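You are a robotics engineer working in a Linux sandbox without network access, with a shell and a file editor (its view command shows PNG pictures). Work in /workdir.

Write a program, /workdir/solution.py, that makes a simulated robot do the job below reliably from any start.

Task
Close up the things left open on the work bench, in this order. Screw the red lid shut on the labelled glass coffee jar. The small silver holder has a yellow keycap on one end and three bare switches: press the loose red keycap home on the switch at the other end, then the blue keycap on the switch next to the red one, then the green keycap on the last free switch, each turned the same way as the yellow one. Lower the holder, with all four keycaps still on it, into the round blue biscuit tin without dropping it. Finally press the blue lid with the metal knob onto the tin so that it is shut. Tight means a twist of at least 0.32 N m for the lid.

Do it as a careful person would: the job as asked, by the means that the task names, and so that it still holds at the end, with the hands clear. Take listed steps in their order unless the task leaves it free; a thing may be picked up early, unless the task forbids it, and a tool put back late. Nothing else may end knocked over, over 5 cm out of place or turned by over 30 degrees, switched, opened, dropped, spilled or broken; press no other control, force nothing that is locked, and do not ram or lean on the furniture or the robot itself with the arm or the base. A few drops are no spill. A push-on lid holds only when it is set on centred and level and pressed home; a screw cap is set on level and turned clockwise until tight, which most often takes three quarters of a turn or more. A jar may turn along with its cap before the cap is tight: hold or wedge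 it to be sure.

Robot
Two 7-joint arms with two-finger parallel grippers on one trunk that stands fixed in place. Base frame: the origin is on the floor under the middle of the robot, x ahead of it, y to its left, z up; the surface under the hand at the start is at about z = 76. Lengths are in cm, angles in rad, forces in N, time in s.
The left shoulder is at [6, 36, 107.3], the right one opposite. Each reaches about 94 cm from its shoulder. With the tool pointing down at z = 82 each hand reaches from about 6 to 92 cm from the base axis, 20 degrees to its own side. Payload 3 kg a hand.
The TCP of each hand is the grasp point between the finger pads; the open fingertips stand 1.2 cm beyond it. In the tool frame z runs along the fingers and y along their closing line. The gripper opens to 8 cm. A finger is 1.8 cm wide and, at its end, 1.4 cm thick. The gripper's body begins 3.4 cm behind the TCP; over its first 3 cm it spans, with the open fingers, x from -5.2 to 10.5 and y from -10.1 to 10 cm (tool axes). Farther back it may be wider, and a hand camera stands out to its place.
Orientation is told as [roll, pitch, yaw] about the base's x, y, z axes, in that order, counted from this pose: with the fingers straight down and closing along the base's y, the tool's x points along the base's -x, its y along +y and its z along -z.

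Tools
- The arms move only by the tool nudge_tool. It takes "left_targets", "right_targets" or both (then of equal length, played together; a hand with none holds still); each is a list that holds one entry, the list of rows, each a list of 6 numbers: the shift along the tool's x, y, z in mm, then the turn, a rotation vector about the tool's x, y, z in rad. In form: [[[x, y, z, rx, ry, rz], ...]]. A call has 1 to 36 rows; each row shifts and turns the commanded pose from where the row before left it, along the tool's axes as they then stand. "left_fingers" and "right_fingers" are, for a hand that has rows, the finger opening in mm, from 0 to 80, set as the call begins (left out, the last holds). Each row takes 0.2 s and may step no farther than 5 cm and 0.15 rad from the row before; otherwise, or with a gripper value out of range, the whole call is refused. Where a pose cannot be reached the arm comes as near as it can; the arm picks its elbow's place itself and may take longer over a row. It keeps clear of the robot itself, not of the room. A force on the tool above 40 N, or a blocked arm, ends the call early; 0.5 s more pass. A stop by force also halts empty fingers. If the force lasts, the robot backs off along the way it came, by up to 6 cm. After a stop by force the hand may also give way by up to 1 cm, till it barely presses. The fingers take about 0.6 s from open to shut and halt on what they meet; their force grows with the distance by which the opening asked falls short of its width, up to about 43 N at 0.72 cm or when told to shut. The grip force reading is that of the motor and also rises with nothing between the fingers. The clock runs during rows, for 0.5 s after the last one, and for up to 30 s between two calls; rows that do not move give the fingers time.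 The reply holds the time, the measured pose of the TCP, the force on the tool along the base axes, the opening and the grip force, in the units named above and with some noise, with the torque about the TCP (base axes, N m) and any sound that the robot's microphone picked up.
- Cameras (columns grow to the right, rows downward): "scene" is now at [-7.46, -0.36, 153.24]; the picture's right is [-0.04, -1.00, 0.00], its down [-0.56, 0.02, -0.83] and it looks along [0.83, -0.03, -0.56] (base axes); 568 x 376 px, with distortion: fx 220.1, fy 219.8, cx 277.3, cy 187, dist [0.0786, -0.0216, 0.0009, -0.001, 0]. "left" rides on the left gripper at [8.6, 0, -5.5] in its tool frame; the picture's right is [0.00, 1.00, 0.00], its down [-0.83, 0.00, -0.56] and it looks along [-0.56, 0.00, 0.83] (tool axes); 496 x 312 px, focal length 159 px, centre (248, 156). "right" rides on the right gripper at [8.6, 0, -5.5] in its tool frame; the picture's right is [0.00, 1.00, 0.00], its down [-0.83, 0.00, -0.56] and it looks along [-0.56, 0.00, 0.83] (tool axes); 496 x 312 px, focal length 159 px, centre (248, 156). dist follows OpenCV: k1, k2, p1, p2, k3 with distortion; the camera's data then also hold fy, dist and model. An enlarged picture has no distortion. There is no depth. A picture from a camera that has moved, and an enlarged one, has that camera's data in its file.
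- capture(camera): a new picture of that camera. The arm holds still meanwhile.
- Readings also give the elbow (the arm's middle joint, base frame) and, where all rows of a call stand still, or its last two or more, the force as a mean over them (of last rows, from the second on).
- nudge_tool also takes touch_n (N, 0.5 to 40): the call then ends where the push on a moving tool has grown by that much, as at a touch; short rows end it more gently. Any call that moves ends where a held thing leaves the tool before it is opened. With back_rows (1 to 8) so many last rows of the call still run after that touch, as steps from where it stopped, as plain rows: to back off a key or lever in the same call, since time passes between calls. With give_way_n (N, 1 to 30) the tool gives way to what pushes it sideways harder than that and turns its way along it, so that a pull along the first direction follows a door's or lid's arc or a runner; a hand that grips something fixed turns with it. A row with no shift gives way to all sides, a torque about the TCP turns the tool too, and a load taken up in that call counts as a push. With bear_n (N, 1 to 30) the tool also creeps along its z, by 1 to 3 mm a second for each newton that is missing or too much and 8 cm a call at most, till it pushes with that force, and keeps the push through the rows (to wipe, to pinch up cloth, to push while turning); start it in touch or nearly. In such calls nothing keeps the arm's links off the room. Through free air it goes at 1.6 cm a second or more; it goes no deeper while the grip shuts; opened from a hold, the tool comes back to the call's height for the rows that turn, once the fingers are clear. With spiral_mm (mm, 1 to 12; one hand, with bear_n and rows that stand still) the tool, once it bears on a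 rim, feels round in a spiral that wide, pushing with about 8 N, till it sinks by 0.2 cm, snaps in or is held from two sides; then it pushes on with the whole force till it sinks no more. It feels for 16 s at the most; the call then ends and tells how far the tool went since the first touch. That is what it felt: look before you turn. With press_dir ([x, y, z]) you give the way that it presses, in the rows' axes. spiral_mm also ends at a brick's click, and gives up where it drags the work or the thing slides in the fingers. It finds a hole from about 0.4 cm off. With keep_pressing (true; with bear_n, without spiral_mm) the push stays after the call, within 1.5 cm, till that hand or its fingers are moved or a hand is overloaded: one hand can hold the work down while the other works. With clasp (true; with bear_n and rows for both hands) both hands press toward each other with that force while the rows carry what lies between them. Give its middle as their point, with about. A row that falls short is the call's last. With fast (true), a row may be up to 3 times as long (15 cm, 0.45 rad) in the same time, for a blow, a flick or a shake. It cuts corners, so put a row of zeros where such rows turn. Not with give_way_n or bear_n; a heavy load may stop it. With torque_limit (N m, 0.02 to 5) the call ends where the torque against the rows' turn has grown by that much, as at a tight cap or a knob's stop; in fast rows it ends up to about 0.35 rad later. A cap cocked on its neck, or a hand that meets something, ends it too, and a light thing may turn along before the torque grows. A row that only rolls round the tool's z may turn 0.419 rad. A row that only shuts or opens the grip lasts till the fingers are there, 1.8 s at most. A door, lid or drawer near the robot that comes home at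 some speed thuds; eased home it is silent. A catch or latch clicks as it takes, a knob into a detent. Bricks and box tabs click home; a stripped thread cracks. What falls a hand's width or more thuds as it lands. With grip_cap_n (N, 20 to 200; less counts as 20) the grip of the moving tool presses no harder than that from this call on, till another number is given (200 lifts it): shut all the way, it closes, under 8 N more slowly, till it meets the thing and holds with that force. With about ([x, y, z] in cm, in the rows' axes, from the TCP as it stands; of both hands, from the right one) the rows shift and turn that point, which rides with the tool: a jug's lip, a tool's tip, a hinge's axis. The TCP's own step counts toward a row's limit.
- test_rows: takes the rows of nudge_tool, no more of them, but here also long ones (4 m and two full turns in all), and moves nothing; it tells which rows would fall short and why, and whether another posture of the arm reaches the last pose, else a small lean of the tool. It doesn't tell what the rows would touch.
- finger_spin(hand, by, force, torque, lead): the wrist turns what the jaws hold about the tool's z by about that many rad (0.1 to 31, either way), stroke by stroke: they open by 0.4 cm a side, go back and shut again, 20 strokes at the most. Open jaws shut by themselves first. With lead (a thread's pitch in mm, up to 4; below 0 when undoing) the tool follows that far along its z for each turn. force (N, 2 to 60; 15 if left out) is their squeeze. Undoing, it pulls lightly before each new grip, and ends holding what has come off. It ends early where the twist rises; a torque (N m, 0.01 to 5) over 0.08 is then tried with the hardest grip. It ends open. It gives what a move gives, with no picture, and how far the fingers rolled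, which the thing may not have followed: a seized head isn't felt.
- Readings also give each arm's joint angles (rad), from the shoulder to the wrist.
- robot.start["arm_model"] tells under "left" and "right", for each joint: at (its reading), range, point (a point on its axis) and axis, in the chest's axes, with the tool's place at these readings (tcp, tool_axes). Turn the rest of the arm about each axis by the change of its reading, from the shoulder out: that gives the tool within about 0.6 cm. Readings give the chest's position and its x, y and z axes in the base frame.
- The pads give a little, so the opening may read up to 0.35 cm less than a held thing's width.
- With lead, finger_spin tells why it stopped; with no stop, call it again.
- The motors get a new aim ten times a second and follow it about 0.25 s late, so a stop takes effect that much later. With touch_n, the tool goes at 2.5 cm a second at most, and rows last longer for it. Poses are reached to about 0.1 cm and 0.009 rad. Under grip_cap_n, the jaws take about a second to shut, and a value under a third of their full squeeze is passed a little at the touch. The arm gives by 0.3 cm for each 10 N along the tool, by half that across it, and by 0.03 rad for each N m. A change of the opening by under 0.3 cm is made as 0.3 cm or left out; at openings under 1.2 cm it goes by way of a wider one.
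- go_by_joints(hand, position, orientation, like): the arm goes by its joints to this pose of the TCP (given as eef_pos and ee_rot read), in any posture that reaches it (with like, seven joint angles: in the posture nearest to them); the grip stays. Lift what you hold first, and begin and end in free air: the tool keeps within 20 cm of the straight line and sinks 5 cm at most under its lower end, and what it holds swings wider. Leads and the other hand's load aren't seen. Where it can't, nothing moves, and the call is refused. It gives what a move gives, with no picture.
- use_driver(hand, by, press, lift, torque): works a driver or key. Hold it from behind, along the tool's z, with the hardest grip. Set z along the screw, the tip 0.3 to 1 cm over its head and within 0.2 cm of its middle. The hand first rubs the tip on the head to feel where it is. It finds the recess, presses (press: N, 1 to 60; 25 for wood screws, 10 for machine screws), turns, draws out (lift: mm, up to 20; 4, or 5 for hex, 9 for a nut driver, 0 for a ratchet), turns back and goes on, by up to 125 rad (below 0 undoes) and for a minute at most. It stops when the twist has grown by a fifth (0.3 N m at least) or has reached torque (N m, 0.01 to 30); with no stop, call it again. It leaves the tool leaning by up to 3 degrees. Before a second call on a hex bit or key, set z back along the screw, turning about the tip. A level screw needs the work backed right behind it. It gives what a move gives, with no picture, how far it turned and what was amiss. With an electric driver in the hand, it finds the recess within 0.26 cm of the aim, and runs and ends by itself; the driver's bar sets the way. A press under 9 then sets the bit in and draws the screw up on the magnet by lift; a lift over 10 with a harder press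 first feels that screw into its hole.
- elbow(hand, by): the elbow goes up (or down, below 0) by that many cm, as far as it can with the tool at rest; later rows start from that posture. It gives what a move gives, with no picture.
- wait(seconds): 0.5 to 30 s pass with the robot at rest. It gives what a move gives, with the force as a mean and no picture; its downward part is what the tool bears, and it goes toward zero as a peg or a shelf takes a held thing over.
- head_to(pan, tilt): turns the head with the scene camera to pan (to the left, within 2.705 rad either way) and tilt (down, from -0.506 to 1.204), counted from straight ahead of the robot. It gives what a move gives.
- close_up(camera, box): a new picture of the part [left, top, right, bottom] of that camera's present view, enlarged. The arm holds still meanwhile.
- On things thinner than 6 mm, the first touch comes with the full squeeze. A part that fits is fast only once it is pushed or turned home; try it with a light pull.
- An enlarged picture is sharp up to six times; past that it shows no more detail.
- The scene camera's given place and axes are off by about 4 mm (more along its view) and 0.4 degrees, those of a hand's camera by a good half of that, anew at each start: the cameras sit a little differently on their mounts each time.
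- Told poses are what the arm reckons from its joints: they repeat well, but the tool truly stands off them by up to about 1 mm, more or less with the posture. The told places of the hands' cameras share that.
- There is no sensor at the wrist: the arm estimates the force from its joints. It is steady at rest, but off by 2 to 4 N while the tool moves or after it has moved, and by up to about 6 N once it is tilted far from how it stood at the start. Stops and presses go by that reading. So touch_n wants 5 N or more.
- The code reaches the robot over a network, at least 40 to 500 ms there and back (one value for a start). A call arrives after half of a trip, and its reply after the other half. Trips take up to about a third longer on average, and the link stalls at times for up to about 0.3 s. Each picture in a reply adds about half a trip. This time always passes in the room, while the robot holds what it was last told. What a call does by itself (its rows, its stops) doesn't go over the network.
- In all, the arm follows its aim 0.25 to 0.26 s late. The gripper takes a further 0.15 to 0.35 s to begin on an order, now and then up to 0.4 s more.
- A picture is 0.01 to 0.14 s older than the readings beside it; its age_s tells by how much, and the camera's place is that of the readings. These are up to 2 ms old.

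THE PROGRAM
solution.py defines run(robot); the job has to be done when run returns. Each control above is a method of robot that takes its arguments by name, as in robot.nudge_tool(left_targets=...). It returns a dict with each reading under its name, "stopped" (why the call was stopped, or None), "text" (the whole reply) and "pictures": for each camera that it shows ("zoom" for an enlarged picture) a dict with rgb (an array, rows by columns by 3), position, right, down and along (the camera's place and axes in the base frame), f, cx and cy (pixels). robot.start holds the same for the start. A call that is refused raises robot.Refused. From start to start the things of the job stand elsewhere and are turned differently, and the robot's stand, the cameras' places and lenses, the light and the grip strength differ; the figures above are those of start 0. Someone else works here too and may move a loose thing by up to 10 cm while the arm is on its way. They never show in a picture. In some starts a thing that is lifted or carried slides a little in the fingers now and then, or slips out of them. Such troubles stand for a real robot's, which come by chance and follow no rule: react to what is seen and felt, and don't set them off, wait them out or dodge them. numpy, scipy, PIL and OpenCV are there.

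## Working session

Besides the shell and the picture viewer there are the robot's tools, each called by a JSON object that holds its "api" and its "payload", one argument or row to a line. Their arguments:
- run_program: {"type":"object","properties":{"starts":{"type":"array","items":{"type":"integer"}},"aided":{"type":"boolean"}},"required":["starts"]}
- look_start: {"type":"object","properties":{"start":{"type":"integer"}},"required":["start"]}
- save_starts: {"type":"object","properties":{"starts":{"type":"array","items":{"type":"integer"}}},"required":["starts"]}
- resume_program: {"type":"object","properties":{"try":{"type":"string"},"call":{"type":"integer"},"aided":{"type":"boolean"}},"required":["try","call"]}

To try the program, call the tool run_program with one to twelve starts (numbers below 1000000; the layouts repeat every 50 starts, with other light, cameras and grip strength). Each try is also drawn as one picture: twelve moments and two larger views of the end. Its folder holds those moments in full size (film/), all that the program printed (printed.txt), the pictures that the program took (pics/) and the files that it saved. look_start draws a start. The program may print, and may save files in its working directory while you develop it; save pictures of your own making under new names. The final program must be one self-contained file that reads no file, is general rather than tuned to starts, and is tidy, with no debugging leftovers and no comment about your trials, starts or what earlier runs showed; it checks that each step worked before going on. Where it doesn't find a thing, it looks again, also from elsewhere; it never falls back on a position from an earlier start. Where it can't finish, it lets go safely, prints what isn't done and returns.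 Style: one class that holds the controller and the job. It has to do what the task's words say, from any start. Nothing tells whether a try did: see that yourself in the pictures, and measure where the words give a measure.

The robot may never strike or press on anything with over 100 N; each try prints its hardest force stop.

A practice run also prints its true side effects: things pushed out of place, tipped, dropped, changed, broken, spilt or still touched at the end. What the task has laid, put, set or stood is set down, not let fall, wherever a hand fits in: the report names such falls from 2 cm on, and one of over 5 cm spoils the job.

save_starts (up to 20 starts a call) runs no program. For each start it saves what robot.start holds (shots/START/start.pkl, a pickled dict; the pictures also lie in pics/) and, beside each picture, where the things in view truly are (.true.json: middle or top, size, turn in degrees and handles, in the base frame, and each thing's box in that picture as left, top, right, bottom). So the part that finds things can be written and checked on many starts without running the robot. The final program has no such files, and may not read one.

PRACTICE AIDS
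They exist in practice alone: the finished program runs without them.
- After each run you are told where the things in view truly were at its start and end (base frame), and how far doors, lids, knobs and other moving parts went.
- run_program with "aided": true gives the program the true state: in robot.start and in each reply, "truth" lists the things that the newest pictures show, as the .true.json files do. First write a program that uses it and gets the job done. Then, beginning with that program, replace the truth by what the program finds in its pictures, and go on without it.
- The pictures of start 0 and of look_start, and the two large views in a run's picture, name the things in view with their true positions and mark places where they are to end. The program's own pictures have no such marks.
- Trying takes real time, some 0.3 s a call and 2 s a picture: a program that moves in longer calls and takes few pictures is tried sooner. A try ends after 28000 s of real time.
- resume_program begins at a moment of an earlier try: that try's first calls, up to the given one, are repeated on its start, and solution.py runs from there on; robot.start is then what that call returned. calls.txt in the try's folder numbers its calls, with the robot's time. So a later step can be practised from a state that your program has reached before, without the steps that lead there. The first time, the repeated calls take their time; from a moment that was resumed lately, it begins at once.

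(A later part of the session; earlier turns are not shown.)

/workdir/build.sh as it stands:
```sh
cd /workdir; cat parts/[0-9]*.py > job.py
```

```bash
cd /workdir && sh build.sh && wc -l parts/*.py job.py && cat parts/00_head.py parts/05_pictures.py
```

```text
   127 parts/00_head.py
   307 parts/05_pictures.py
   156 parts/10_arms.py
   278 parts/20_plan.py
   199 parts/30_jar.py
   101 parts/40_caps.py
   124 parts/50_tin.py
   233 parts/60_eyes.py
    54 parts/90_job.py
  1579 job.py
  3158 total
"""Screw the coffee jar shut, fit three keycaps, pack their holder into the tin and shut the tin.

Lengths are in cm and angles in rad, in the base frame.
A pose of a hand is [x, y, z, yaw, pitch, roll]; a positive pitch raises the camera's side.
A place of a thing is [x, y, z of its underside, yaw].
A grip is a hand's pose on a thing: (shift along its x, height over its underside, yaw, pitch).
"""
from contextlib import contextmanager, suppress
from itertools import combinations, product, takewhile

import cv2
import numpy as np
from scipy import ndimage
from scipy.optimize import least_squares
from scipy.spatial import ConvexHull
from scipy.spatial.transform import Rotation

PI = np.pi
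HANDS = ('left', 'right')
SIDE = {'left': 1, 'right': -1}
OTHER = {'left': 'right', 'right': 'left'}
DOWN = np.diag([-1.0, 1.0, -1.0])
UP = np.array([0, 0, 1.0, 0, 0, 0])
TURN = np.array([0, 0, 0, 1.0, 0, 0])

# The robot.
TIP = 1.2                           # fingertips beyond the TCP
WRIST_BACK, WRIST_OUT = 20.7, 8.8   # the wrist, behind the TCP and off the tool's axis
STRETCH = 69.5                      # most that is asked between shoulder and wrist
TWIST = (-3.4, 2.0)                 # used range of the last joint
PARKING = {hand: np.array([33, 56 * SIDE[hand], 108, 0, 0, 0]) for hand in HANDS}
SIDE_POSTURE = np.array([0.34, 0.46, -0.19, 2.0, -2.46, 0.91, -0.34])

# The things.
TABLE = 76.0
CAPS = ('red keycap', 'blue keycap', 'green keycap')
SWITCH = {'red keycap': -3.9, 'blue keycap': -1.3, 'green keycap': 1.3, 'yellow keycap': 3.9}
CAP_SEAT, CAP_HEIGHT = 2.0, 0.95    # a fitted keycap's underside over the holder's; its height
SWITCH_TOP, DECK = 1.92, 1.6        # heights on the holder
ON_SIDE = 1.81                      # the tilt of a keycap that lies on one of its sloping sides
TIPPING = (-0.3, 0.8)               # the hand's pitches between which it tips such a keycap over
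SKEWS = (0, 0.18, -0.18, 0.35, -0.35)   # how far off square the fingers may meet a keycap
LEANS = (0, -0.4, 0.6)              # the hand's pitches at a keycap; leaning, it reaches farther
JAR_RIM, JAR_WAIST, LID_SEAT = 16.3, 6.3, 14.35
TIN_FLOOR, TIN_RIM, TIN_SEAT, KNOB_TOP = 0.4, 8.5, 7.05, 3.35
CLUTTER_HEIGHT, OVER_ALL = 4.0, 20.0
# Upright cylinders that enclose each thing: (shift along its x, radius, height).
BULK = {'jar': [(0, 4.0, 13.0), (0, 3.3, 16.8)],
        'red lid': [(0, 3.3, 2.6)],
        'tin': [(0, 9.8, TIN_RIM)],
        'blue lid': [(0, 10.1, 1.8), (0, 1.1, 3.4)],
        'holder': [(x, 2.6, 2.95) for x in (-4.4, -2.2, 0, 2.2, 4.4)],
        **{cap: [(0, 1.15, 1.0)] for cap in CAPS}}
# How each thing is taken: finger opening in mm, least and most gap when held, height to look from.
HANDLING = {'jar': (80, 6.0, 6.8, 7.0), 'red lid': (80, 6.0, 6.8, 8.0),
            'blue lid': (46, 1.7, 2.3, 8.0), 'holder': (58, 3.8, 4.45, 7.0),
            **{cap: (28, 0.9, 2.5, 4.5) for cap in CAPS}}

# The grid of the map of the bench.
MAP_X, MAP_Y, CELL = (25.0, 105.0), (-60.0, 80.0), 0.5


class Trouble(Exception):
    """A step did not go as planned."""


def wrap(angle):
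    return (angle + PI) % (2 * PI) - PI


def heading(yaw):
    return np.array([np.cos(yaw), np.sin(yaw), 0.0])


def tool_axes(pose):
    return Rotation.from_euler('ZXY', [pose[3], pose[5], pose[4]]).as_matrix() @ DOWN


def pose_on(place, grip):
    shift, height, yaw, pitch = grip
    return np.r_[place[:3] + shift * heading(place[3]) + [0, 0, height], place[3] + yaw, pitch, 0]


def low_grip(shift, gap, yaw, pitch):
    """The grip that leaves a gap between the fingertips and the level of the thing's underside."""
    return shift, gap + TIP * np.cos(pitch) + 0.9 * np.sin(abs(pitch)), yaw, pitch


def squared(name, grip):
    """The grip that results: a keycap turns square to the fingers as they shut."""
    shift, height, yaw, pitch = grip
    return shift, height, round(2 * yaw / PI) * PI / 2 if name in CAPS else yaw, pitch


def ring(radius, z, count=16):
    angles = np.arange(count) * 2 * PI / count
    return np.c_[radius * np.cos(angles), radius * np.sin(angles), np.full(count, float(z))]


def between(start, end, step, turn):
    """Evenly spaced poses from after start up to end."""
    change = end - start
    count = max(1, np.linalg.norm(change[:3]) / step, np.linalg.norm(change[3:]) / turn)
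    count = int(np.ceil(count - 1e-6))
    return [start + change * (i + 1) / count for i in range(count)]


def hand_points(opening):
    """Points on the hand's outline in the tool frame, at a finger opening in mm."""
    half = opening / 20
    fingers = product((-0.9, 0.9), (-1, 1), ((0, TIP), (1.4, TIP), (2.0, -1.0), (2.7, -3.4)))
    points = [(x, side * (half + out), z) for x, side, (out, z) in fingers]
    for y in np.linspace(-10.2, 10.2, 13):
        thick = 3.2 - 0.9 * (y / 10.2) ** 2
        points += [(side * x, y, z) for side in (-1, 1)
                   for x, z in ((1.8, -3.4), (thick, -5.0), (thick, -10.0))]
    points += product([-5.2], (-1.8, 0, 1.8), (-4.4, -9.0))
    points += [(x, y, z) for y in (-1.2, 1.2)
               for x, z in ((9.0, -4.6), (7.2, -6.0), (11.0, -6.6), (5.0, -8.0))]
    return np.vstack([points, ring(5.3, -11.0), ring(5.3, -15.0)])


# The wrist housing: outward from the shoulder, to the left, and toward the fingers.
WRIST_POINTS = np.array([(5.3 * np.sin(a), y, 5.3 * np.cos(a))
                         for a in np.linspace(-1.5, 1.5, 7) for y in np.linspace(-12, 5.5, 6)])


# A view is a dict: the camera's eye, axes, f and centre, and the picture's tone, which is the
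# logarithm of its white-balanced colours, or NaN where the hand or its load is in the way.

GREY_OVER_WOOD = np.array([-0.15, 0.0, 0.28])
FINGER_PROFILE = ((-0.05, 1.3), (1.5, 1.3), (2.1, -1), (-0.05, -1.3), (3, -3.6), (0.3, -3.6))
FINE = 0.25     # the grid on which things are searched for


def block(length, width, *heights):
    return np.array(list(product((-length / 2, length / 2), (-width / 2, width / 2), heights)))


def drum(radius, *heights):
    return np.vstack([ring(radius, z, 48) for z in heights])


def patch(x, y):
    return np.array(list(product(np.arange(x[0], x[1] + 0.01, FINE), np.arange(y[0], y[1] + 0.01, FINE))))


def disc(radius, hole=0.0):
    points = patch((-radius, radius), (-radius, radius))
    return points[abs(np.hypot(*points.T) - (radius + hole) / 2) <= (radius - hole) / 2]


def band(radius):
    return disc(radius + 0.3, radius - 0.3)


def hue(cap):
    return cap.split()[0]


KEYCAP = np.vstack([block(1.725, 1.725, 0, 0.05), block(1.24, 1.24, 1.01)])
RED_LID = np.vstack([drum(3.25, 0), drum(3.19, 2.49)])
SWITCH_BODY = block(1.135, 1.135, 1.65, 1.95)
# The convex parts whose outlines give a thing's place, each with its colour.
OUTLINES = {'red lid': [(RED_LID, 'red')],
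            'jar': [(drum(3.11, 15.7), 'dark')],
            'shut jar': [(RED_LID + [0, 0, 14.07], 'red')],
            'tin': [(drum(9.87, 0, 8.41), '-wood')],
            'blue lid': [(drum(9.97, 0, 1.47), 'blue'),
                         (np.vstack([drum(0.99, 3.16), drum(0.86, 3.35)]), 'grey')],
            'holder': [(np.vstack([block(11.56, 4.09, 0), block(11.72, 4.08, 1.2, 1.6)]), '-wood')],
            **{cap: [(KEYCAP, hue(cap))] for cap in SWITCH}}
# How each thing is looked at: the height and the radius of the part shown, and the least quality of a fit.
SIGHT = {'red lid': (1.3, 5.0, 0.5), 'jar': (15.7, 5.0, 0.36), 'tin': (8.5, 12.0, 0.33),
         'blue lid': (2.0, 11.0, 0.33), 'holder': (2.0, 7.5, 0.44), **{cap: (0.6, 2.2, 0.45) for cap in CAPS}}
# How each thing looks from above: (colour, height, where around its middle, weight).
LOOKS = {'red lid': [('red', 1.3, disc(3.0), 1), ('-red', 1.3, band(4.6), 4), ('wood', 0, band(4.8), 1)],
         'jar': [('coffee', 10.6, disc(3.4), 2), ('-coffee', 10.6, band(4.8), 2),
                 ('wood', 0, band(5.0), 2), ('dull', 1, disc(3.4), 0.7)],
         'shut jar': [('red', 15.4, disc(3.0), 2), ('-red', 15.4, band(4.6), 4)],
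         'tin': [('grey', 8.5, disc(9), 2), ('-grey', 8.5, band(10.8), 2),
                 ('-wood', 0, disc(9.3, 7), 1), ('wood', 0, band(11.5), 0.5)],
         'blue lid': [('blue', 1.2, disc(9.5, 2.5), 2), ('-blue', 1.2, band(11.3), 2)],
         'holder': [('grey', 1.3, np.vstack([patch((-5.5, 5.5), y) for y in ((1.1, 1.6), (-1.6, -1.1))]), 1),
                    ('yellow', 2.5, disc(0.5) + [3.9, 0], 1),
                    ('wood', 0.8, np.vstack([side * patch(x, y) for side in (-1, 1) for x, y in
                                             (((-6, 6), (3.2, 3.5)), ((7.2, 7.5), (-2, 2)))]), 2)],
         **{cap: [(hue(cap), 0.5, disc(0.6), 1), ('-' + hue(cap), 0.5, band(1.7), 4), ('wood', 0, band(2.2), 1)]
            for cap in CAPS},
         **{'raised ' + cap: [(hue(cap), 2.4, disc(0.6), 1), ('-' + hue(cap), 2.4, band(1.7), 4)] for cap in CAPS}}
# The strokes of the keycaps' letters, in mm from the middle of the cap, upright along its y.
LETTERS = {'red keycap': [(-3.1, 3.1), (-1.7, -1.9), (0, 3.1), (1.7, -1.9), (3.1, 3.1)],
           'blue keycap': [(-2.7, -2.6), (0, 3.9), (2.7, -2.6), (1.8, -0.5), (-1.8, -0.5)],
           'green keycap': [(2.1, 2.7), (1.4, 3.5), (0, 3.8), (-1.5, 3.5), (-2.2, 2.3), (-1.5, 1.2), (1.6, 0.2),
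                            (2.3, -1), (1.6, -2.2), (0, -2.5), (-1.6, -2.2), (-2.4, -1.3)],
           'yellow keycap': [(-2.2, 3.6), (0.4, 3.6), (1.9, 2.8), (2.5, 0.5), (1.9, -1.8), (0.4, -2.6),
                             (-2.2, -2.6), (-2.2, 3.6)]}


def camera_axes(picture):
    return np.array([picture[key] for key in ('right', 'down', 'along')]).T


def pixels(view, points):
    local = (points - view['eye']) @ view['axes']
    return view['centre'] + view['f'] * local[..., :2] / np.maximum(local[..., 2:], 0.05)


def sample(view, at):
    return cv2.remap(view['tone'], at.astype(np.float32), None, cv2.INTER_LINEAR, borderValue=(np.nan,) * 4)


def grid(x, y, z, cell):
    xs, ys = np.meshgrid(np.arange(*x, cell), np.arange(*y, cell), indexing='ij')
    return np.dstack([xs, ys, np.full(xs.shape, z)])


def blur(image, sigma):
    seen = np.isfinite(image)
    total = cv2.GaussianBlur(np.where(seen, image, 0).astype(np.float32), (0, 0), sigma)
    weight = cv2.GaussianBlur(seen.astype(np.float32), (0, 0), sigma)
    return np.where(seen, total / np.maximum(weight, 1e-6), np.nan)


def large_parts(mask, least):
    labels, _ = ndimage.label(mask)
    return mask & (np.bincount(labels.ravel())[labels] >= least)


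def ramp(value, none, full):
    return np.clip((value - none) / (full - none), 0, 1)


def colour(tone, name):
    """How far each pixel has the named colour, from 0 to 1; a leading minus asks the opposite."""
    if name[0] == '-':
        return 1 - colour(tone, name[1:])
    r, g, b = np.moveaxis(tone, -1, 0)
    return {'wood': lambda: ramp(np.hypot(r - g + GREY_OVER_WOOD[0], b - g + GREY_OVER_WOOD[2]), 0.22, 0.1),
            'grey': lambda: ramp(np.hypot(r - g, b - g), 0.24, 0.1),
            'red': lambda: ramp(np.minimum(r - g, r + b - 2 * g), 0.0, 0.5),
            'green': lambda: ramp(g - np.maximum(r, b), 0.03, 0.35),
            'blue': lambda: ramp(np.minimum(b - g, b - r), 0.05, 0.3),
            'yellow': lambda: ramp(np.minimum(r, g) - b, 0.4, 0.8),
            'dark': lambda: -(r + g + b) / 2.1,
            'dull': lambda: (np.maximum(colour(tone, '-wood'), ramp(g, -0.5, -1.0))
                             * ramp(np.hypot(r - g, b - g), 0.6, 0.4)),
            'coffee': lambda: (np.maximum(0.6 * colour(tone, 'grey'), ramp(g, -0.4, -0.9))
                               * ramp(np.hypot(r - g, b - g), 0.5, 0.35))}[name]()


def colour_cast(views):
    """The tone that grey has in these views, from the wood that fills most of them."""
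    plane = grid((45, 85), (-30, 50), TABLE, 1)
    tones = np.vstack([sample(view, pixels(view, plane)).reshape(-1, 3) for view in views])
    tones = tones[np.isfinite(tones[:, 0])]
    chroma = tones - tones[:, 1:2]
    for spread in (np.inf, 0.2, 0.1, 0.1):
        usual = np.median(chroma, axis=0)
        close = np.linalg.norm(chroma - usual, axis=1) < spread
        tones, chroma = tones[close], chroma[close]
    return (np.median(tones, axis=0) + GREY_OVER_WOOD).astype(np.float32)


def corrected(view, error):
    """The view with its camera shifted (cm) and turned (twentieths of a rad) in its own axes."""
    turn = Rotation.from_rotvec(error[3:] / 20).as_matrix()
    return {**view, 'eye': view['eye'] + view['axes'] @ error[:3], 'axes': view['axes'] @ turn}


def grain(view, plane, cell, sigma):
    """The wood's grain in a view with its slope, and how each of the camera's six errors shifts it."""
    tone, rays = sample(view, pixels(view, plane)), plane - view['eye']
    wood = (colour(tone, 'wood') > 0.5) & (np.linalg.norm(rays, axis=2) < -1.6 * rays[..., 2])
    wood = cv2.morphologyEx(wood.astype(np.uint8), cv2.MORPH_CLOSE, np.ones((3, 3)))
    light = np.where(cv2.erode(wood, np.ones((5, 5))), tone.mean(axis=2), np.nan)
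    pattern = blur(light, sigma / cell) - blur(light, 3 * sigma / cell)
    pattern /= np.sqrt(blur(pattern ** 2, 2 / cell) + 1e-5)
    pattern = np.dstack([pattern, *np.gradient(pattern, cell)])[::2, ::2].reshape(-1, 3)
    rays, shifts = rays[::2, ::2].reshape(-1, 3), []
    for step in 0.01 * np.eye(6):
        moved = corrected(view, step)
        turned = rays @ view['axes'] @ moved['axes'].T
        shift = moved['eye'] + turned * (TABLE - moved['eye'][2]) / turned[:, 2:] - view['eye'] - rays
        shifts.append(shift[:, :2] / 0.01)
    return pattern, np.dstack(shifts)


def mount_error(views):
    """The correction of a hand's camera under which all its views agree on the wood's grain."""
    plane, error, prior = grid((36, 96), (-45, 65), TABLE, 0.2), np.zeros(6), 1500 * np.eye(6)
    for sigma in (0.7, 0.7, 0.4, 0.4, *[0.2] * 8):
        grains = [grain(corrected(view, error), plane, 0.2, sigma) for view in views]
        rows = []
        for (first, first_shift), (second, second_shift) in combinations(grains, 2):
            both = np.isfinite(first + second).all(axis=1)
            slope, shift = (first + second)[both, 1:, None] / 2, first_shift[both] - second_shift[both]
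            rows.append(np.c_[(first - second)[both, 0], (slope * shift).sum(axis=1)])
        rows = np.vstack(rows)
        weighted = (rows[:, 1:] / (1 + (rows[:, :1] / 0.7) ** 2)).T
        error += 1.6 * np.linalg.solve(weighted @ rows[:, 1:] + prior, weighted @ rows[:, 0] - prior @ error)
    return error


def colour_map(views, name, plane):
    """The sum and the weight of a colour on a level plane, over the views that look down on it."""
    total = weight = most = 0
    for view in views:
        rays = plane - view['eye']
        value = colour(sample(view, pixels(view, plane)), name)
        trust = np.isfinite(value) * ramp(rays[..., 2] ** 2 / (rays ** 2).sum(axis=2), 0.12, 0.37)
        total, weight = total + trust * np.nan_to_num(value), weight + trust
        most = np.fmax(most, np.where(trust > 0, value, 0))
    if name[0] == '-' or name == 'wood':
        total = (total + most * weight) / 2     # a background may be hidden in some views
    return total.astype(np.float32), weight.astype(np.float32)


def search(views, look, allowed, yaws=(0.0,)):
    """The score and the place of the best match of a look among the allowed cells of the map."""
    maps = [colour_map(views, name, grid(MAP_X, MAP_Y, TABLE + height, FINE)) for name, height, _, _ in look]
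    scores = np.repeat([allowed], len(yaws), axis=0).astype(np.float32)
    for score, yaw in zip(scores, yaws):
        for (total, weight), (_, _, points, power) in zip(maps, look):
            cells = np.round(points @ [heading(yaw)[:2], heading(yaw + PI / 2)[:2]] / FINE).astype(int)
            half = abs(cells).max()
            kernel = np.zeros((2 * half + 1,) * 2, np.float32)
            np.add.at(kernel, tuple((cells + half).T), 1 / len(cells))
            total, weight = (cv2.filter2D(layer, -1, kernel, borderType=cv2.BORDER_CONSTANT)
                             for layer in (total, weight))
            score *= np.maximum(0, total / np.maximum(weight, 0.3)) ** power
    turn, *cell = np.unravel_index(scores.argmax(), scores.shape)
    return scores.max(), np.r_[grid(MAP_X, MAP_Y, TABLE, FINE)[tuple(cell)], yaws[turn]]


def placed(points, pose):
    return pose[:3] + points @ Rotation.from_euler('ZXY', [pose[3], pose[5], pose[4]]).as_matrix().T


def edge_points(view, points, name, reach, count=64):
    """Spots round a convex body's outline and where, within reach of each, its colour ends.

    Gives the spots as blends of the points, their outward normals (scaled to turn pixels into cm),
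    the edges found, and how many spots were in sight.
    """
    at = pixels(view, points)
    order = ConvexHull(at).vertices
    order = np.r_[order, order[0]]
    length = np.r_[0, np.cumsum(np.linalg.norm(np.diff(at[order], axis=0), axis=1))]
    along = np.interp((np.arange(count) + 0.5) / count * length[-1], length, np.arange(len(order)))
    first, second, part = order[along.astype(int)], order[along.astype(int) + 1], along[:, None] % 1
    blend = np.eye(len(points))[first] * (1 - part) + np.eye(len(points))[second] * part
    normal = (at[second] - at[first]) @ [[0, -1], [1, 0]]
    normal /= np.linalg.norm(normal, axis=1, keepdims=True)
    scale = view['f'] / max((points.mean(axis=0) - view['eye']) @ view['axes'][:, 2], 1.0)
    width = np.ceil(reach * scale) + 3
    steps = np.arange(-width, width + 0.1, 0.5)
    start = pixels(view, blend @ points)
    profile = colour(sample(view, start[:, None] + steps[:, None] * normal[:, None]), name)
    drop = -6.25 * ndimage.gaussian_filter1d(profile, 2.5, axis=1, order=1, mode='nearest', truncate=2.5)
    seen = np.isfinite(drop[:, len(steps) // 2])
    drop = np.nan_to_num(drop) * (1 - 0.3 * (steps / width) ** 2)
    edges = start + steps[drop.argmax(axis=1), None] * normal
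    good = seen & (drop.max(axis=1) > 0.25)
    return blend[good], normal[good] / scale, edges[good], seen.sum()


def fit_outline(view, parts, start, free, reach):
    """Fit the free values of a body's pose to its outline.

    Gives the share of the outline in sight that then lies on an edge, and the pose.
    """
    pose, free = np.array(start, float), list(free)

    def misses(values):
        trial = pose.copy()
        trial[free] = values
        return [((pixels(view, blend @ placed(points, trial)) - edge) * normal).sum(axis=1)
                for (points, _), (blend, normal, edge, _) in zip(parts, edges)]

    for width in reach * np.array([1, 0.5, 0.25, 0.25]):
        edges = [edge_points(view, placed(points, pose), name, width) for points, name in parts]
        pose[free] = least_squares(lambda values: np.r_[(*misses(values), 0.02 * (values - pose[free]))],
                                   pose[free], loss='cauchy', f_scale=max(width / 4, 0.02), max_nfev=20).x
    limit = max(0.05, 1.2 * np.linalg.norm(placed(parts[0][0], pose).mean(axis=0) - view['eye']) / view['f'])
    hits = sum((abs(miss) < limit).sum() for miss in misses(pose[free]))
    return hits / max(sum(seen for *_, seen in edges), 24 * len(parts)), pose


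def locate(view, parts, place, turns=None):
    """The best (quality, pose) of a standing body near a place; with turns, its yaw is found too."""
    best, free = (0.0, np.r_[place, 0, 0]), (0, 1) if turns is None else (0, 1, 3)
    for shift, turn in product([np.zeros(3), *ring(0.7, 0, 6)], turns or [0]):
        fit = fit_outline(view, parts, np.r_[place[:3] + shift, place[3] + turn, 0, 0], free, 0.5)
        best = max(best, fit, key=lambda fit: fit[0])
        if best[0] > 0.8:
            break
    return fit_outline(view, parts, best[1], free, 0.25)


def toppled_keycap(tilt):
    """A keycap's corners when it is tipped about its y and lies on the table."""
    points = Rotation.from_euler('y', tilt).apply(KEYCAP)
    return points - [0, 0, points[:, 2].min()]


def blob(view, name, centre, radius):
    """The area and the middle of the largest patch of a colour on a level disc."""
    plane = grid((-radius, radius), (-radius, radius), 0, 0.1)
    found = (colour(sample(view, pixels(view, plane + centre)), name) > 0.5) & (np.linalg.norm(plane, axis=2) < radius)
    labels, count = ndimage.label(found)
    if not count:
        return 0.0, centre
    largest = labels == 1 + np.bincount(labels.ravel())[1:].argmax()
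    return 0.01 * largest.sum(), centre + plane[largest].mean(axis=0)


def read_letter(view, cap, pose, leeway=0.25):
    """How well a keycap's letter matches, for each quarter turn that the pose may be off by."""
    cell = 0.025
    strokes = np.zeros((37, 37), np.uint8)
    points = np.round(8 * (18 + 0.1 * np.array(LETTERS[cap])[:, ::-1] / cell)).astype(np.int32)
    cv2.polylines(strokes, [points], False, 255, 4, cv2.LINE_AA, 3)
    strokes = cv2.GaussianBlur(strokes.astype(np.float32), (0, 0), 1.0)
    top = grid((-0.6, 0.61), (-0.6, 0.61), 1.005, cell)
    shift = np.linalg.norm(top[18:-18, 18:-18, :2], axis=2)
    scores = []
    for turn in range(4):
        tone = sample(view, pixels(view, placed(top, pose + turn * PI / 2 * TURN)))
        white = np.nan_to_num(tone.min(axis=2) - tone.max(axis=2))
        scores.append((cv2.matchTemplate(white, strokes, cv2.TM_CCOEFF_NORMED) - (shift / leeway) ** 2).max())
    return np.array(scores)
```

```bash
cd /workdir && cat parts/10_arms.py parts/20_plan.py
```

```text
class BenchJob:
    """Controller and job."""

    def __init__(self, robot):
        self.robot = robot
        self.state = dict(robot.start)
        model, chest = robot.start['arm_model'], np.array(robot.start['chest position'])
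        self.shoulder = {hand: chest + model[hand]['point'][0] for hand in HANDS}
        self.aim = {hand: self.measured(hand) for hand in HANDS}
        self.opening = dict.fromkeys(HANDS, 80)
        self.held = dict.fromkeys(HANDS)        # (name, grip, where it was taken from)
        self.parked = dict.fromkeys(HANDS, False)
        self.bracing = None                     # the hand that lies sideways at the jar
        self.places = {}                        # where each free-standing thing is
        self.fitted = []                        # keycaps pressed home so far
        self.lid_on = False
        self.tilt = dict.fromkeys(BULK, 0.0)    # of a keycap that has toppled; None if it lies anyhow
        self.packed = False
        self.snaps = 0                          # push fits heard to go home, less those heard to pop out
        self.overviews = 0
        self.pinched_at = 0.0                   # the held keycap's offset along the tool's x
        self.jar_moved = np.zeros(4)            # by the robot
        self.legend_turn = 0.0                  # of the yellow keycap on the holder
        self.clutter = self.table_edge = np.full((2, 2), 99.0)      # distance maps
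        self.cast = {hand: np.zeros(3, np.float32) for hand in HANDS}
        self.mount_error = {hand: np.zeros(6) for hand in HANDS}
        self.mount = {}                         # each camera's place and axes in its tool's frame
        for hand in HANDS:
            picture, axes = robot.start['pictures'][hand], tool_axes(self.aim[hand])
            self.mount[hand] = axes.T @ (picture['position'] - self.aim[hand][:3]), axes.T @ camera_axes(picture)

    # ---------------------------------------------------------------- arms

    def call(self, name, **arguments):
        reply = getattr(self.robot, name)(**arguments)
        self.state.update(reply)
        heard = ' '.join(line for line in reply['text'].splitlines() if line.startswith('heard'))
        self.snaps += heard.count('snap') + heard.count('click') - heard.count('pop')
        return reply

    def gap(self, hand):
        return self.state[hand + '_finger_gap']

    def azimuth(self, hand, point):
        return np.arctan2(point[1] - self.shoulder[hand][1], point[0] - self.shoulder[hand][0])

    def unwound(self, hand, pose):
        """The same pose, with its yaw counted as the last joint has to reach it."""
        pose = np.array(pose, float)
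        middle = self.azimuth(hand, pose) + SIDE[hand] * np.mean(TWIST)
        pose[3] = middle + wrap(pose[3] - middle)
        return pose

    def measured(self, hand):
        turned = Rotation.from_euler('xyz', self.state[hand + '_ee_rot'])
        yaw, roll, pitch = turned.as_euler('ZXY')
        return self.unwound(hand, [*self.state[hand + '_eef_pos'], yaw, pitch, roll])

    def error(self, hand):
        error = self.aim[hand] - self.measured(hand)
        error[3:] = wrap(error[3:])
        return error

    def follow(self, hand, path, step=4.0, turn=0.13, rest=0, fingers=None, **options):
        """Go straight through the poses of the path; False if the robot stopped the move."""
        if fingers is not None:
            self.opening[hand] = fingers
            options[hand + '_fingers'] = fingers
        self.parked[hand] = False
        rows, now = [], self.aim[hand].copy()
        for goal in path:
            goal = self.unwound(hand, goal)
            if np.abs(goal - now).max() < 1e-6:
                continue
            for pose in between(now, goal, step, turn):
                axes = tool_axes(now)
                twist = Rotation.from_matrix(axes.T @ tool_axes(pose)).as_rotvec()
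                rows.append([*(10 * axes.T @ (pose - now)[:3]).tolist(), *twist.tolist()])
                now = pose
        rows += [[0.0] * 6] * max(rest, int(not rows))
        for first in range(0, len(rows), 36):
            targets = {hand + '_targets': [rows[first:first + 36]]}
            if self.call('nudge_tool', **targets, **options)['stopped']:
                self.aim[hand] = self.measured(hand)
                return False
        self.aim[hand] = now
        return True

    def move(self, hand, *path, **options):
        """A move through free air, which has to arrive with its load."""
        arrived = self.follow(hand, path, **options)
        self.check_hold(hand)
        if not arrived or np.linalg.norm(self.error(hand)[:3]) > 0.8:
            self.aim[hand] = self.measured(hand)
            raise Trouble(f'the {hand} hand did not get where it was sent')

    def settle(self, hand, limit=0.06, tries=3):
        """Take out what is left between the hand's aim and its measured pose."""
        for _ in range(tries):
            aim, error = self.aim[hand].copy(), self.error(hand)
            if np.linalg.norm(error[:3] * [1, 1, 0.5]) < limit and np.linalg.norm(error[3:]) < 0.009:
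                break
            self.move(hand, aim + 0.6 * error)
            self.aim[hand] = aim

    def set_fingers(self, hand, opening, rest=2):
        return self.follow(hand, [], fingers=opening, rest=rest)

    def lower(self, hand, z, step=0.25, touch=6):
        """Go down to z or to a touch; gives the height reached."""
        goal = self.aim[hand].copy()
        goal[2] = z
        self.follow(hand, [goal], step=step, touch_n=touch)
        return self.measured(hand)[2]

    def press(self, hand, depths, snaps):
        """Push down from a touch, deeper and deeper until more snaps are heard; end with a light push."""
        touch = self.aim[hand].copy()
        touch[2] = self.measured(hand)[2]
        for depth in depths:
            self.follow(hand, [touch - depth * UP], step=0.1, rest=2)
            if self.snaps > snaps:
                break
        touch[2] = self.measured(hand)[2] - 0.15
        self.follow(hand, [touch], step=0.2)
        return self.snaps > snaps

    def press_home(self, hand, top, snaps):
        """Press on a thing just let go of with the shut fingers, which touch it at the pose top."""
        self.move(hand, np.r_[self.aim[hand][:2], top[2] + 0.8, self.aim[hand][3:]], step=1.0)
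        self.move(hand, top + 0.8 * UP, fingers=0, rest=4)
        self.follow(hand, [top - 0.1 * UP], step=0.15, rest=1)
        self.press(hand, (0.5, 0.8, 1.1), snaps)
        self.move(hand, top + 2.5 * UP, step=1.0)
        return self.snaps > snaps

    def is_gripping(self, hand, name):
        _, least, most, _ = HANDLING[name]
        return least < self.gap(hand) < most and self.state[hand + '_grasp_force'] > 2.5

    def check_hold(self, hand):
        if self.held[hand] and not self.is_gripping(hand, self.held[hand][0]):
            raise Trouble(f'the {self.held[hand][0]} slipped')

    def raise_elbow(self, hand):
        """Bring the elbow back up if it has drifted sideways."""
        across = heading(self.azimuth(hand, self.aim[hand]) + PI / 2)
        if abs((self.state[hand + '_elbow'] - self.shoulder[hand]) @ across) > 9:
            self.call('elbow', hand=hand, by=25)

    def park(self, hand):
        """Take a hand out of the way, to its own side."""
        if not self.parked[hand]:
            self.travel(hand, PARKING[hand], alone=False)
            self.parked[hand] = True

    # ------------------------------------------------------------ planning

    def nearer_hand(self, place):
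        return min(HANDS, key=lambda hand: np.linalg.norm(place[:3] - self.shoulder[hand]))

    def wrist(self, hand, pose):
        """The wrist's position at this pose, and the way from there out to the tool's axis."""
        along = tool_axes(pose)[:, 2]
        behind = pose[:3] - WRIST_BACK * along
        out = behind - self.shoulder[hand]
        out -= (out @ along) * along
        out /= np.linalg.norm(out)
        return behind - WRIST_OUT * out, out

    def slack(self, hand, pose):
        """How much reach is to spare at a pose; below 0 if the arm is not to go there."""
        wrist, out = self.wrist(hand, pose)
        axes = tool_axes(pose)
        twist = SIDE[hand] * np.arctan2(-out @ axes[:, 1], -out @ axes[:, 0])
        spare_twist = (TWIST[1] - TWIST[0]) / 2 - abs(wrap(twist - np.mean(TWIST)))
        distance = np.linalg.norm(wrist - self.shoulder[hand])
        apart = np.linalg.norm((pose - PARKING[OTHER[hand]])[:2])
        return min(STRETCH - distance, distance - 22, 12 * spare_twist, apart - 30)

    @staticmethod
    def map_value(values, points):
        cells = (points[..., :2] - [MAP_X[0], MAP_Y[0]]) / CELL
        return ndimage.map_coordinates(values, np.moveaxis(cells, -1, 0), order=1, mode='nearest')

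    def clearance(self, points, ignore=()):
        """The least distance from the points to the things and the clutter on the bench."""
        above = points[:, 2] - TABLE - CLUTTER_HEIGHT
        least = np.maximum(self.map_value(self.clutter, points), above).min()
        for name, place in self.places.items():
            if name in ignore:
                continue
            for shift, radius, height in BULK[name]:
                offset = points - place[:3] - shift * heading(place[3])
                beside = np.hypot(offset[:, 0], offset[:, 1]) - radius
                least = min(least, np.maximum(beside, offset[:, 2] - height).min())
        return least

    def wrist_points(self, hand, pose):
        wrist, out = self.wrist(hand, pose)
        along = tool_axes(pose)[:, 2]
        return wrist + WRIST_POINTS @ np.array([out, np.cross(out, along), along])

    def arm_points(self, hand, pose, opening):
        return np.vstack([pose[:3] + hand_points(opening) @ tool_axes(pose).T,
                          self.wrist_points(hand, pose)])

    @staticmethod
    def footprint(name, place):
        return np.vstack([place[:3] + shift * heading(place[3]) + ring(radius * part, 0, 20)
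                          for shift, radius, _ in BULK[name] for part in (1, 0.6, 0.2)])

    def merit(self, hand, pose, name):
        """How well a hand can work at a pose on the named thing; below 0 if it cannot."""
        slack = self.slack(hand, pose)
        if slack < 0:
            return slack
        ignore = [name]
        if name in CAPS and pose[2] > TABLE + DECK + 0.7 and abs(np.sin(pose[3] - self.places['holder'][3])) < 0.3:
            ignore.append('holder')     # the fingers straddle the row of switches
        room = self.clearance(self.arm_points(hand, pose, HANDLING[name][0]), ignore) - 0.45
        return room if room < 0 else min(room, 1.5) + 0.3 * min(slack, 6)

    def is_clear(self, hand, pose, opening):
        """Whether the arm and its load can pass through a pose."""
        least_slack = min(-1.5, self.slack(hand, self.aim[hand]) - 1)
        points, margin = self.arm_points(hand, pose, opening), 1.0
        if self.held[hand]:
            name, (shift, height, yaw, _), _ = self.held[hand]
            centre = pose[:3] - shift * heading(pose[3] - yaw) - [0, 0, height]
            points, margin = np.vstack([points, self.footprint(name, np.r_[centre, pose[3] - yaw])]), 0.4
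        return self.clearance(points) > margin and self.slack(hand, pose) > least_slack

    def travel(self, hand, goal, alone=True, **options):
        """Go to a pose: an empty hand passes over everything, a load stays as low as it can."""
        if alone:
            self.park(OTHER[hand])
        self.raise_elbow(hand)
        start, goal = self.aim[hand].copy(), self.unwound(hand, goal)
        opening = max(self.opening[hand], options.get('fingers', 0))
        lead, heights = [], np.array([0, 1, 2, 3.5, 5, 7, 10, 14, 18, 22])
        if not self.held[hand] and np.linalg.norm((goal - start)[:2]) > 6:
            heights += max(0, TABLE + OVER_ALL - max(start[2], goal[2]))
        if self.held[hand] and self.held[hand][0] in CAPS and goal[2] > start[2] + 1:
            poses = between(start, np.r_[goal[:2], start[2], goal[3:]], 1.0, 0.1)
            poses = list(takewhile(lambda pose: self.is_clear(hand, pose, opening), poses))
            lead = poses[-3:-2]
        for first in [*lead, start]:
            across = np.cross((goal - first)[:3], [0, 0, 1])
            across = np.r_[across / (np.linalg.norm(across) + 1e-6), 0, 0, 0]
            for more, detour in product(heights, (0, 4, -4, 8, -8, 13, -13)):
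                path = [first.copy(), (first + goal) / 2 + detour * across, goal.copy()]
                for pose in path:
                    levels = np.arange(max(first[2], goal[2]) + more, pose[2], -1.0)
                    pose[2] = next((z for z in levels if self.slack(hand, np.r_[pose[:2], z, pose[3:]]) > -1), pose[2])
                poses = [path[0], *between(path[0], path[1], 1.5, 0.15),
                         *between(path[1], path[2], 1.5, 0.15)]
                if all(self.is_clear(hand, pose, opening) for pose in poses):
                    self.move(hand, first, *path, goal, **options)
                    return self.settle(hand, limit=0.2, tries=2)
        raise Trouble(f'no clear way for the {hand} hand')

    def grips(self, name):
        """The (merit, hand, grip) by which a thing can be taken where it is, best first."""
        place = self.places[name]
        if name in CAPS:
            turns = (0, 2) if self.tilt[name] == ON_SIDE else range(4)
            gap = DECK - SWITCH_TOP if place[2] > TABLE + 1 else 0
            grips = [low_grip(0, gap, turn * PI / 2 + skew, pitch)
                     for turn in turns for skew in SKEWS for pitch in LEANS]
        elif name == 'holder':
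            grips = [low_grip(shift, 0.55, yaw, pitch)
                     for shift in (0, -2.2, 2.2) for yaw in (0, PI) for pitch in (0, 0.26, -0.26)]
        else:
            height = {'red lid': 2.0, 'jar': LID_SEAT + 1.75, 'blue lid': 3.2}[name]
            grips = [(0, height, yaw, 0) for yaw in np.arange(24) * PI / 12]
        options = [(self.merit(hand, pose_on(place, grip), name), hand, grip)
                   for hand in HANDS for grip in grips]
        return self.ranked(name, options)

    @staticmethod
    def ranked(name, options, least=0.0):
        """The workable (merit, hand, grip), best first; plain grips count for more."""
        def rank(option):
            merit, _, (shift, _, yaw, pitch) = option
            askew = 1.5 * abs(np.sin(yaw)) + 0.5 * abs(np.sin(2 * yaw)) if name in CAPS else 0
            return 0.2 * abs(shift) + abs(pitch) * (8 if name in CAPS else 1) + askew - merit

        return sorted((option for option in options if option[0] >= least), key=rank)

    @contextmanager
    def imagined(self, name, place):
        """Plan as if a thing stood at another place."""
        before = dict(self.places)
        self.places[name] = place
        try:
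            yield
        finally:
            self.places = before

    def is_free(self, name, place, margin=1.0):
        points = self.footprint(name, place)
        return (self.map_value(self.table_edge, points).min() > 2
                and self.clearance(points, [name]) > margin)

    def free_places(self, name, start, turns=(0,)):
        """Free places for a thing on the table, the nearest to start first."""
        steps = np.arange(-24, 25, 1.5)
        changes = np.array(list(product(steps, steps, [0], turns)))
        effort = np.hypot(changes[:, 0], changes[:, 1]) + 3 * np.abs(changes[:, 3])
        for change in changes[np.argsort(effort)][:2500]:
            place = np.r_[start[:2], TABLE, start[3]] + change
            if self.is_free(name, place, 2.5 if name in CAPS else 1.2):
                yield place

    # ------------------------------------------------------------ handling

    def fetch(self, name, choose):
        """Take a thing once a look from over it confirms its place; choose() gives (hand, grip)."""
        opening, _, _, hover = HANDLING[name]
        for count in range(12):
            hand, grip = choose()
            expected, tilt = self.places[name].copy(), self.tilt[name]
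            self.travel(hand, pose_on(expected, grip) + hover * UP, fingers=opening, rest=2)
            self.look(hand, name)
            change = self.places[name] - expected
            if (np.linalg.norm(change[:3]) < 1.2 and abs(wrap(change[3])) < 0.2 and self.tilt[name] == tilt
                    and self.merit(hand, pose_on(self.places[name], grip), name) > -0.25):
                if self.take(hand, name, grip):
                    if name not in CAPS or tilt != 0 or grip[3] or count > 4 or self.sits_well(hand, grip):
                        return hand, squared(name, grip)
                    self.put_back(hand)
                self.look(hand, name)
        raise Trouble(f'the {name} cannot be taken')

    def take(self, hand, name, grip):
        """Go down on a thing from the hovering pose and grip it; back there if that fails."""
        pose = pose_on(self.places[name], grip)
        over = pose.copy()
        over[2] = self.aim[hand][2]
        self.move(hand, over)
        short = 0.35 if name in CAPS else 0.0
        if self.lower(hand, pose[2] + short, step=0.45, touch=9) < pose[2] + short + 0.3:
            self.settle(hand)
            if name in CAPS:
                self.pinch_keycap(hand, name, pose)
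            else:
                self.set_fingers(hand, 0, rest=5)
            if self.is_gripping(hand, name):
                self.held[hand] = (name, squared(name, grip), self.places.pop(name))
                return True
            self.set_fingers(hand, HANDLING[name][0], rest=3)
        self.move(hand, over, step=1.2, rest=1)
        return False

    def pinch_keycap(self, hand, cap, pose):
        """A keycap tapers and holds only at its lowest edge: pinch it lightly, tips on the ground."""
        self.set_fingers(hand, 19.5)
        for depth in (0.3, 0.55, 0.8):
            self.follow(hand, [pose - depth * UP], step=0.12, rest=1)
            if self.error(hand)[2] < -0.12:
                break
        pose = pose.copy()
        pose[2] = self.measured(hand)[2] - 0.04
        self.follow(hand, [pose], rest=1)
        for opening in (14.5, 11, 7.5) if self.tilt[cap] is None else (14.5,):
            if not self.is_gripping(hand, cap) or opening == 14.5:
                self.set_fingers(hand, opening, rest=3)
        self.pinched_at = (self.measured(hand) - pose)[:3] @ heading(pose[3])
        self.follow(hand, [pose + 0.55 * UP], step=0.25, rest=2)

    def sits_well(self, hand, grip):
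        """A keycap shifts when it is pinched askew, and stays put once it lies flat against one pad."""
        if abs(np.sin(2 * grip[2])) > 0.1:
            return False
        quality, slide, roll = self.keycap_in_hand(hand)
        return quality > 0.55 and abs(roll) > 0.05 and abs(slide) < 0.15

    def put_back(self, hand):
        _, grip, place = self.held[hand]
        self.lower(hand, self.aim[hand][2] - 0.4, step=0.15)
        self.let_go(hand, np.r_[place[:3], self.aim[hand][3] - grip[2]])

    def open_hand(self, hand, place=None):
        """Open the fingers; what they held is then taken to be at the place given."""
        (name, _, origin), self.held[hand] = self.held[hand], None
        if place is not None:
            self.places[name] = place
        if name == 'jar':
            self.jar_moved[:2] += (place - origin)[:2]
        self.set_fingers(hand, HANDLING[name][0], rest=3)

    def let_go(self, hand, place=None):
        self.open_hand(hand, place)
        self.move(hand, self.aim[hand] + 4.0 * UP, step=1.2, rest=1)

    def set_down(self, hand, place):
        """Carry the held thing low over the table to a place, and stand it there."""
        name, grip, _ = self.held[hand]
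        pose = pose_on(place, grip)
        self.travel(hand, pose + 0.5 * UP, step=1.5, turn=0.1)
        self.lower(hand, pose[2] + (0.05 if name in CAPS else -0.4), step=0.15)
        self.let_go(hand, place)

    def relocate(self, name, good, turns=(0,), wanted=None):
        """Move a thing to the free place, nearest to its own or to wanted(), at which good() holds."""
        plan = {}

        def choose():
            options = self.grips(name)
            origin = wanted() if wanted else self.places[name]
            for place in self.free_places(name, origin, turns) if options else ():
                with self.imagined(name, place):
                    if not good():
                        continue
                for _, hand, grip in options:
                    if self.merit(hand, pose_on(place, squared(name, grip)), name) >= 0:
                        plan['place'] = place
                        return hand, grip
            raise Trouble(f'no way to move the {name} to a better place')

        hand, grip = self.fetch(name, choose)
        self.set_down(hand, plan['place'])
        self.look(hand, name)

    def make_room(self, wish, things=('jar',)):
        """If just one of these things keeps a wish from holding, stand it aside."""
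        for name in things:
            if name in self.places and not wish():
                with self.imagined(name, np.r_[0, 0, TABLE, 0]):
                    possible = wish()
                if possible:
                    self.relocate(name, wish)
```

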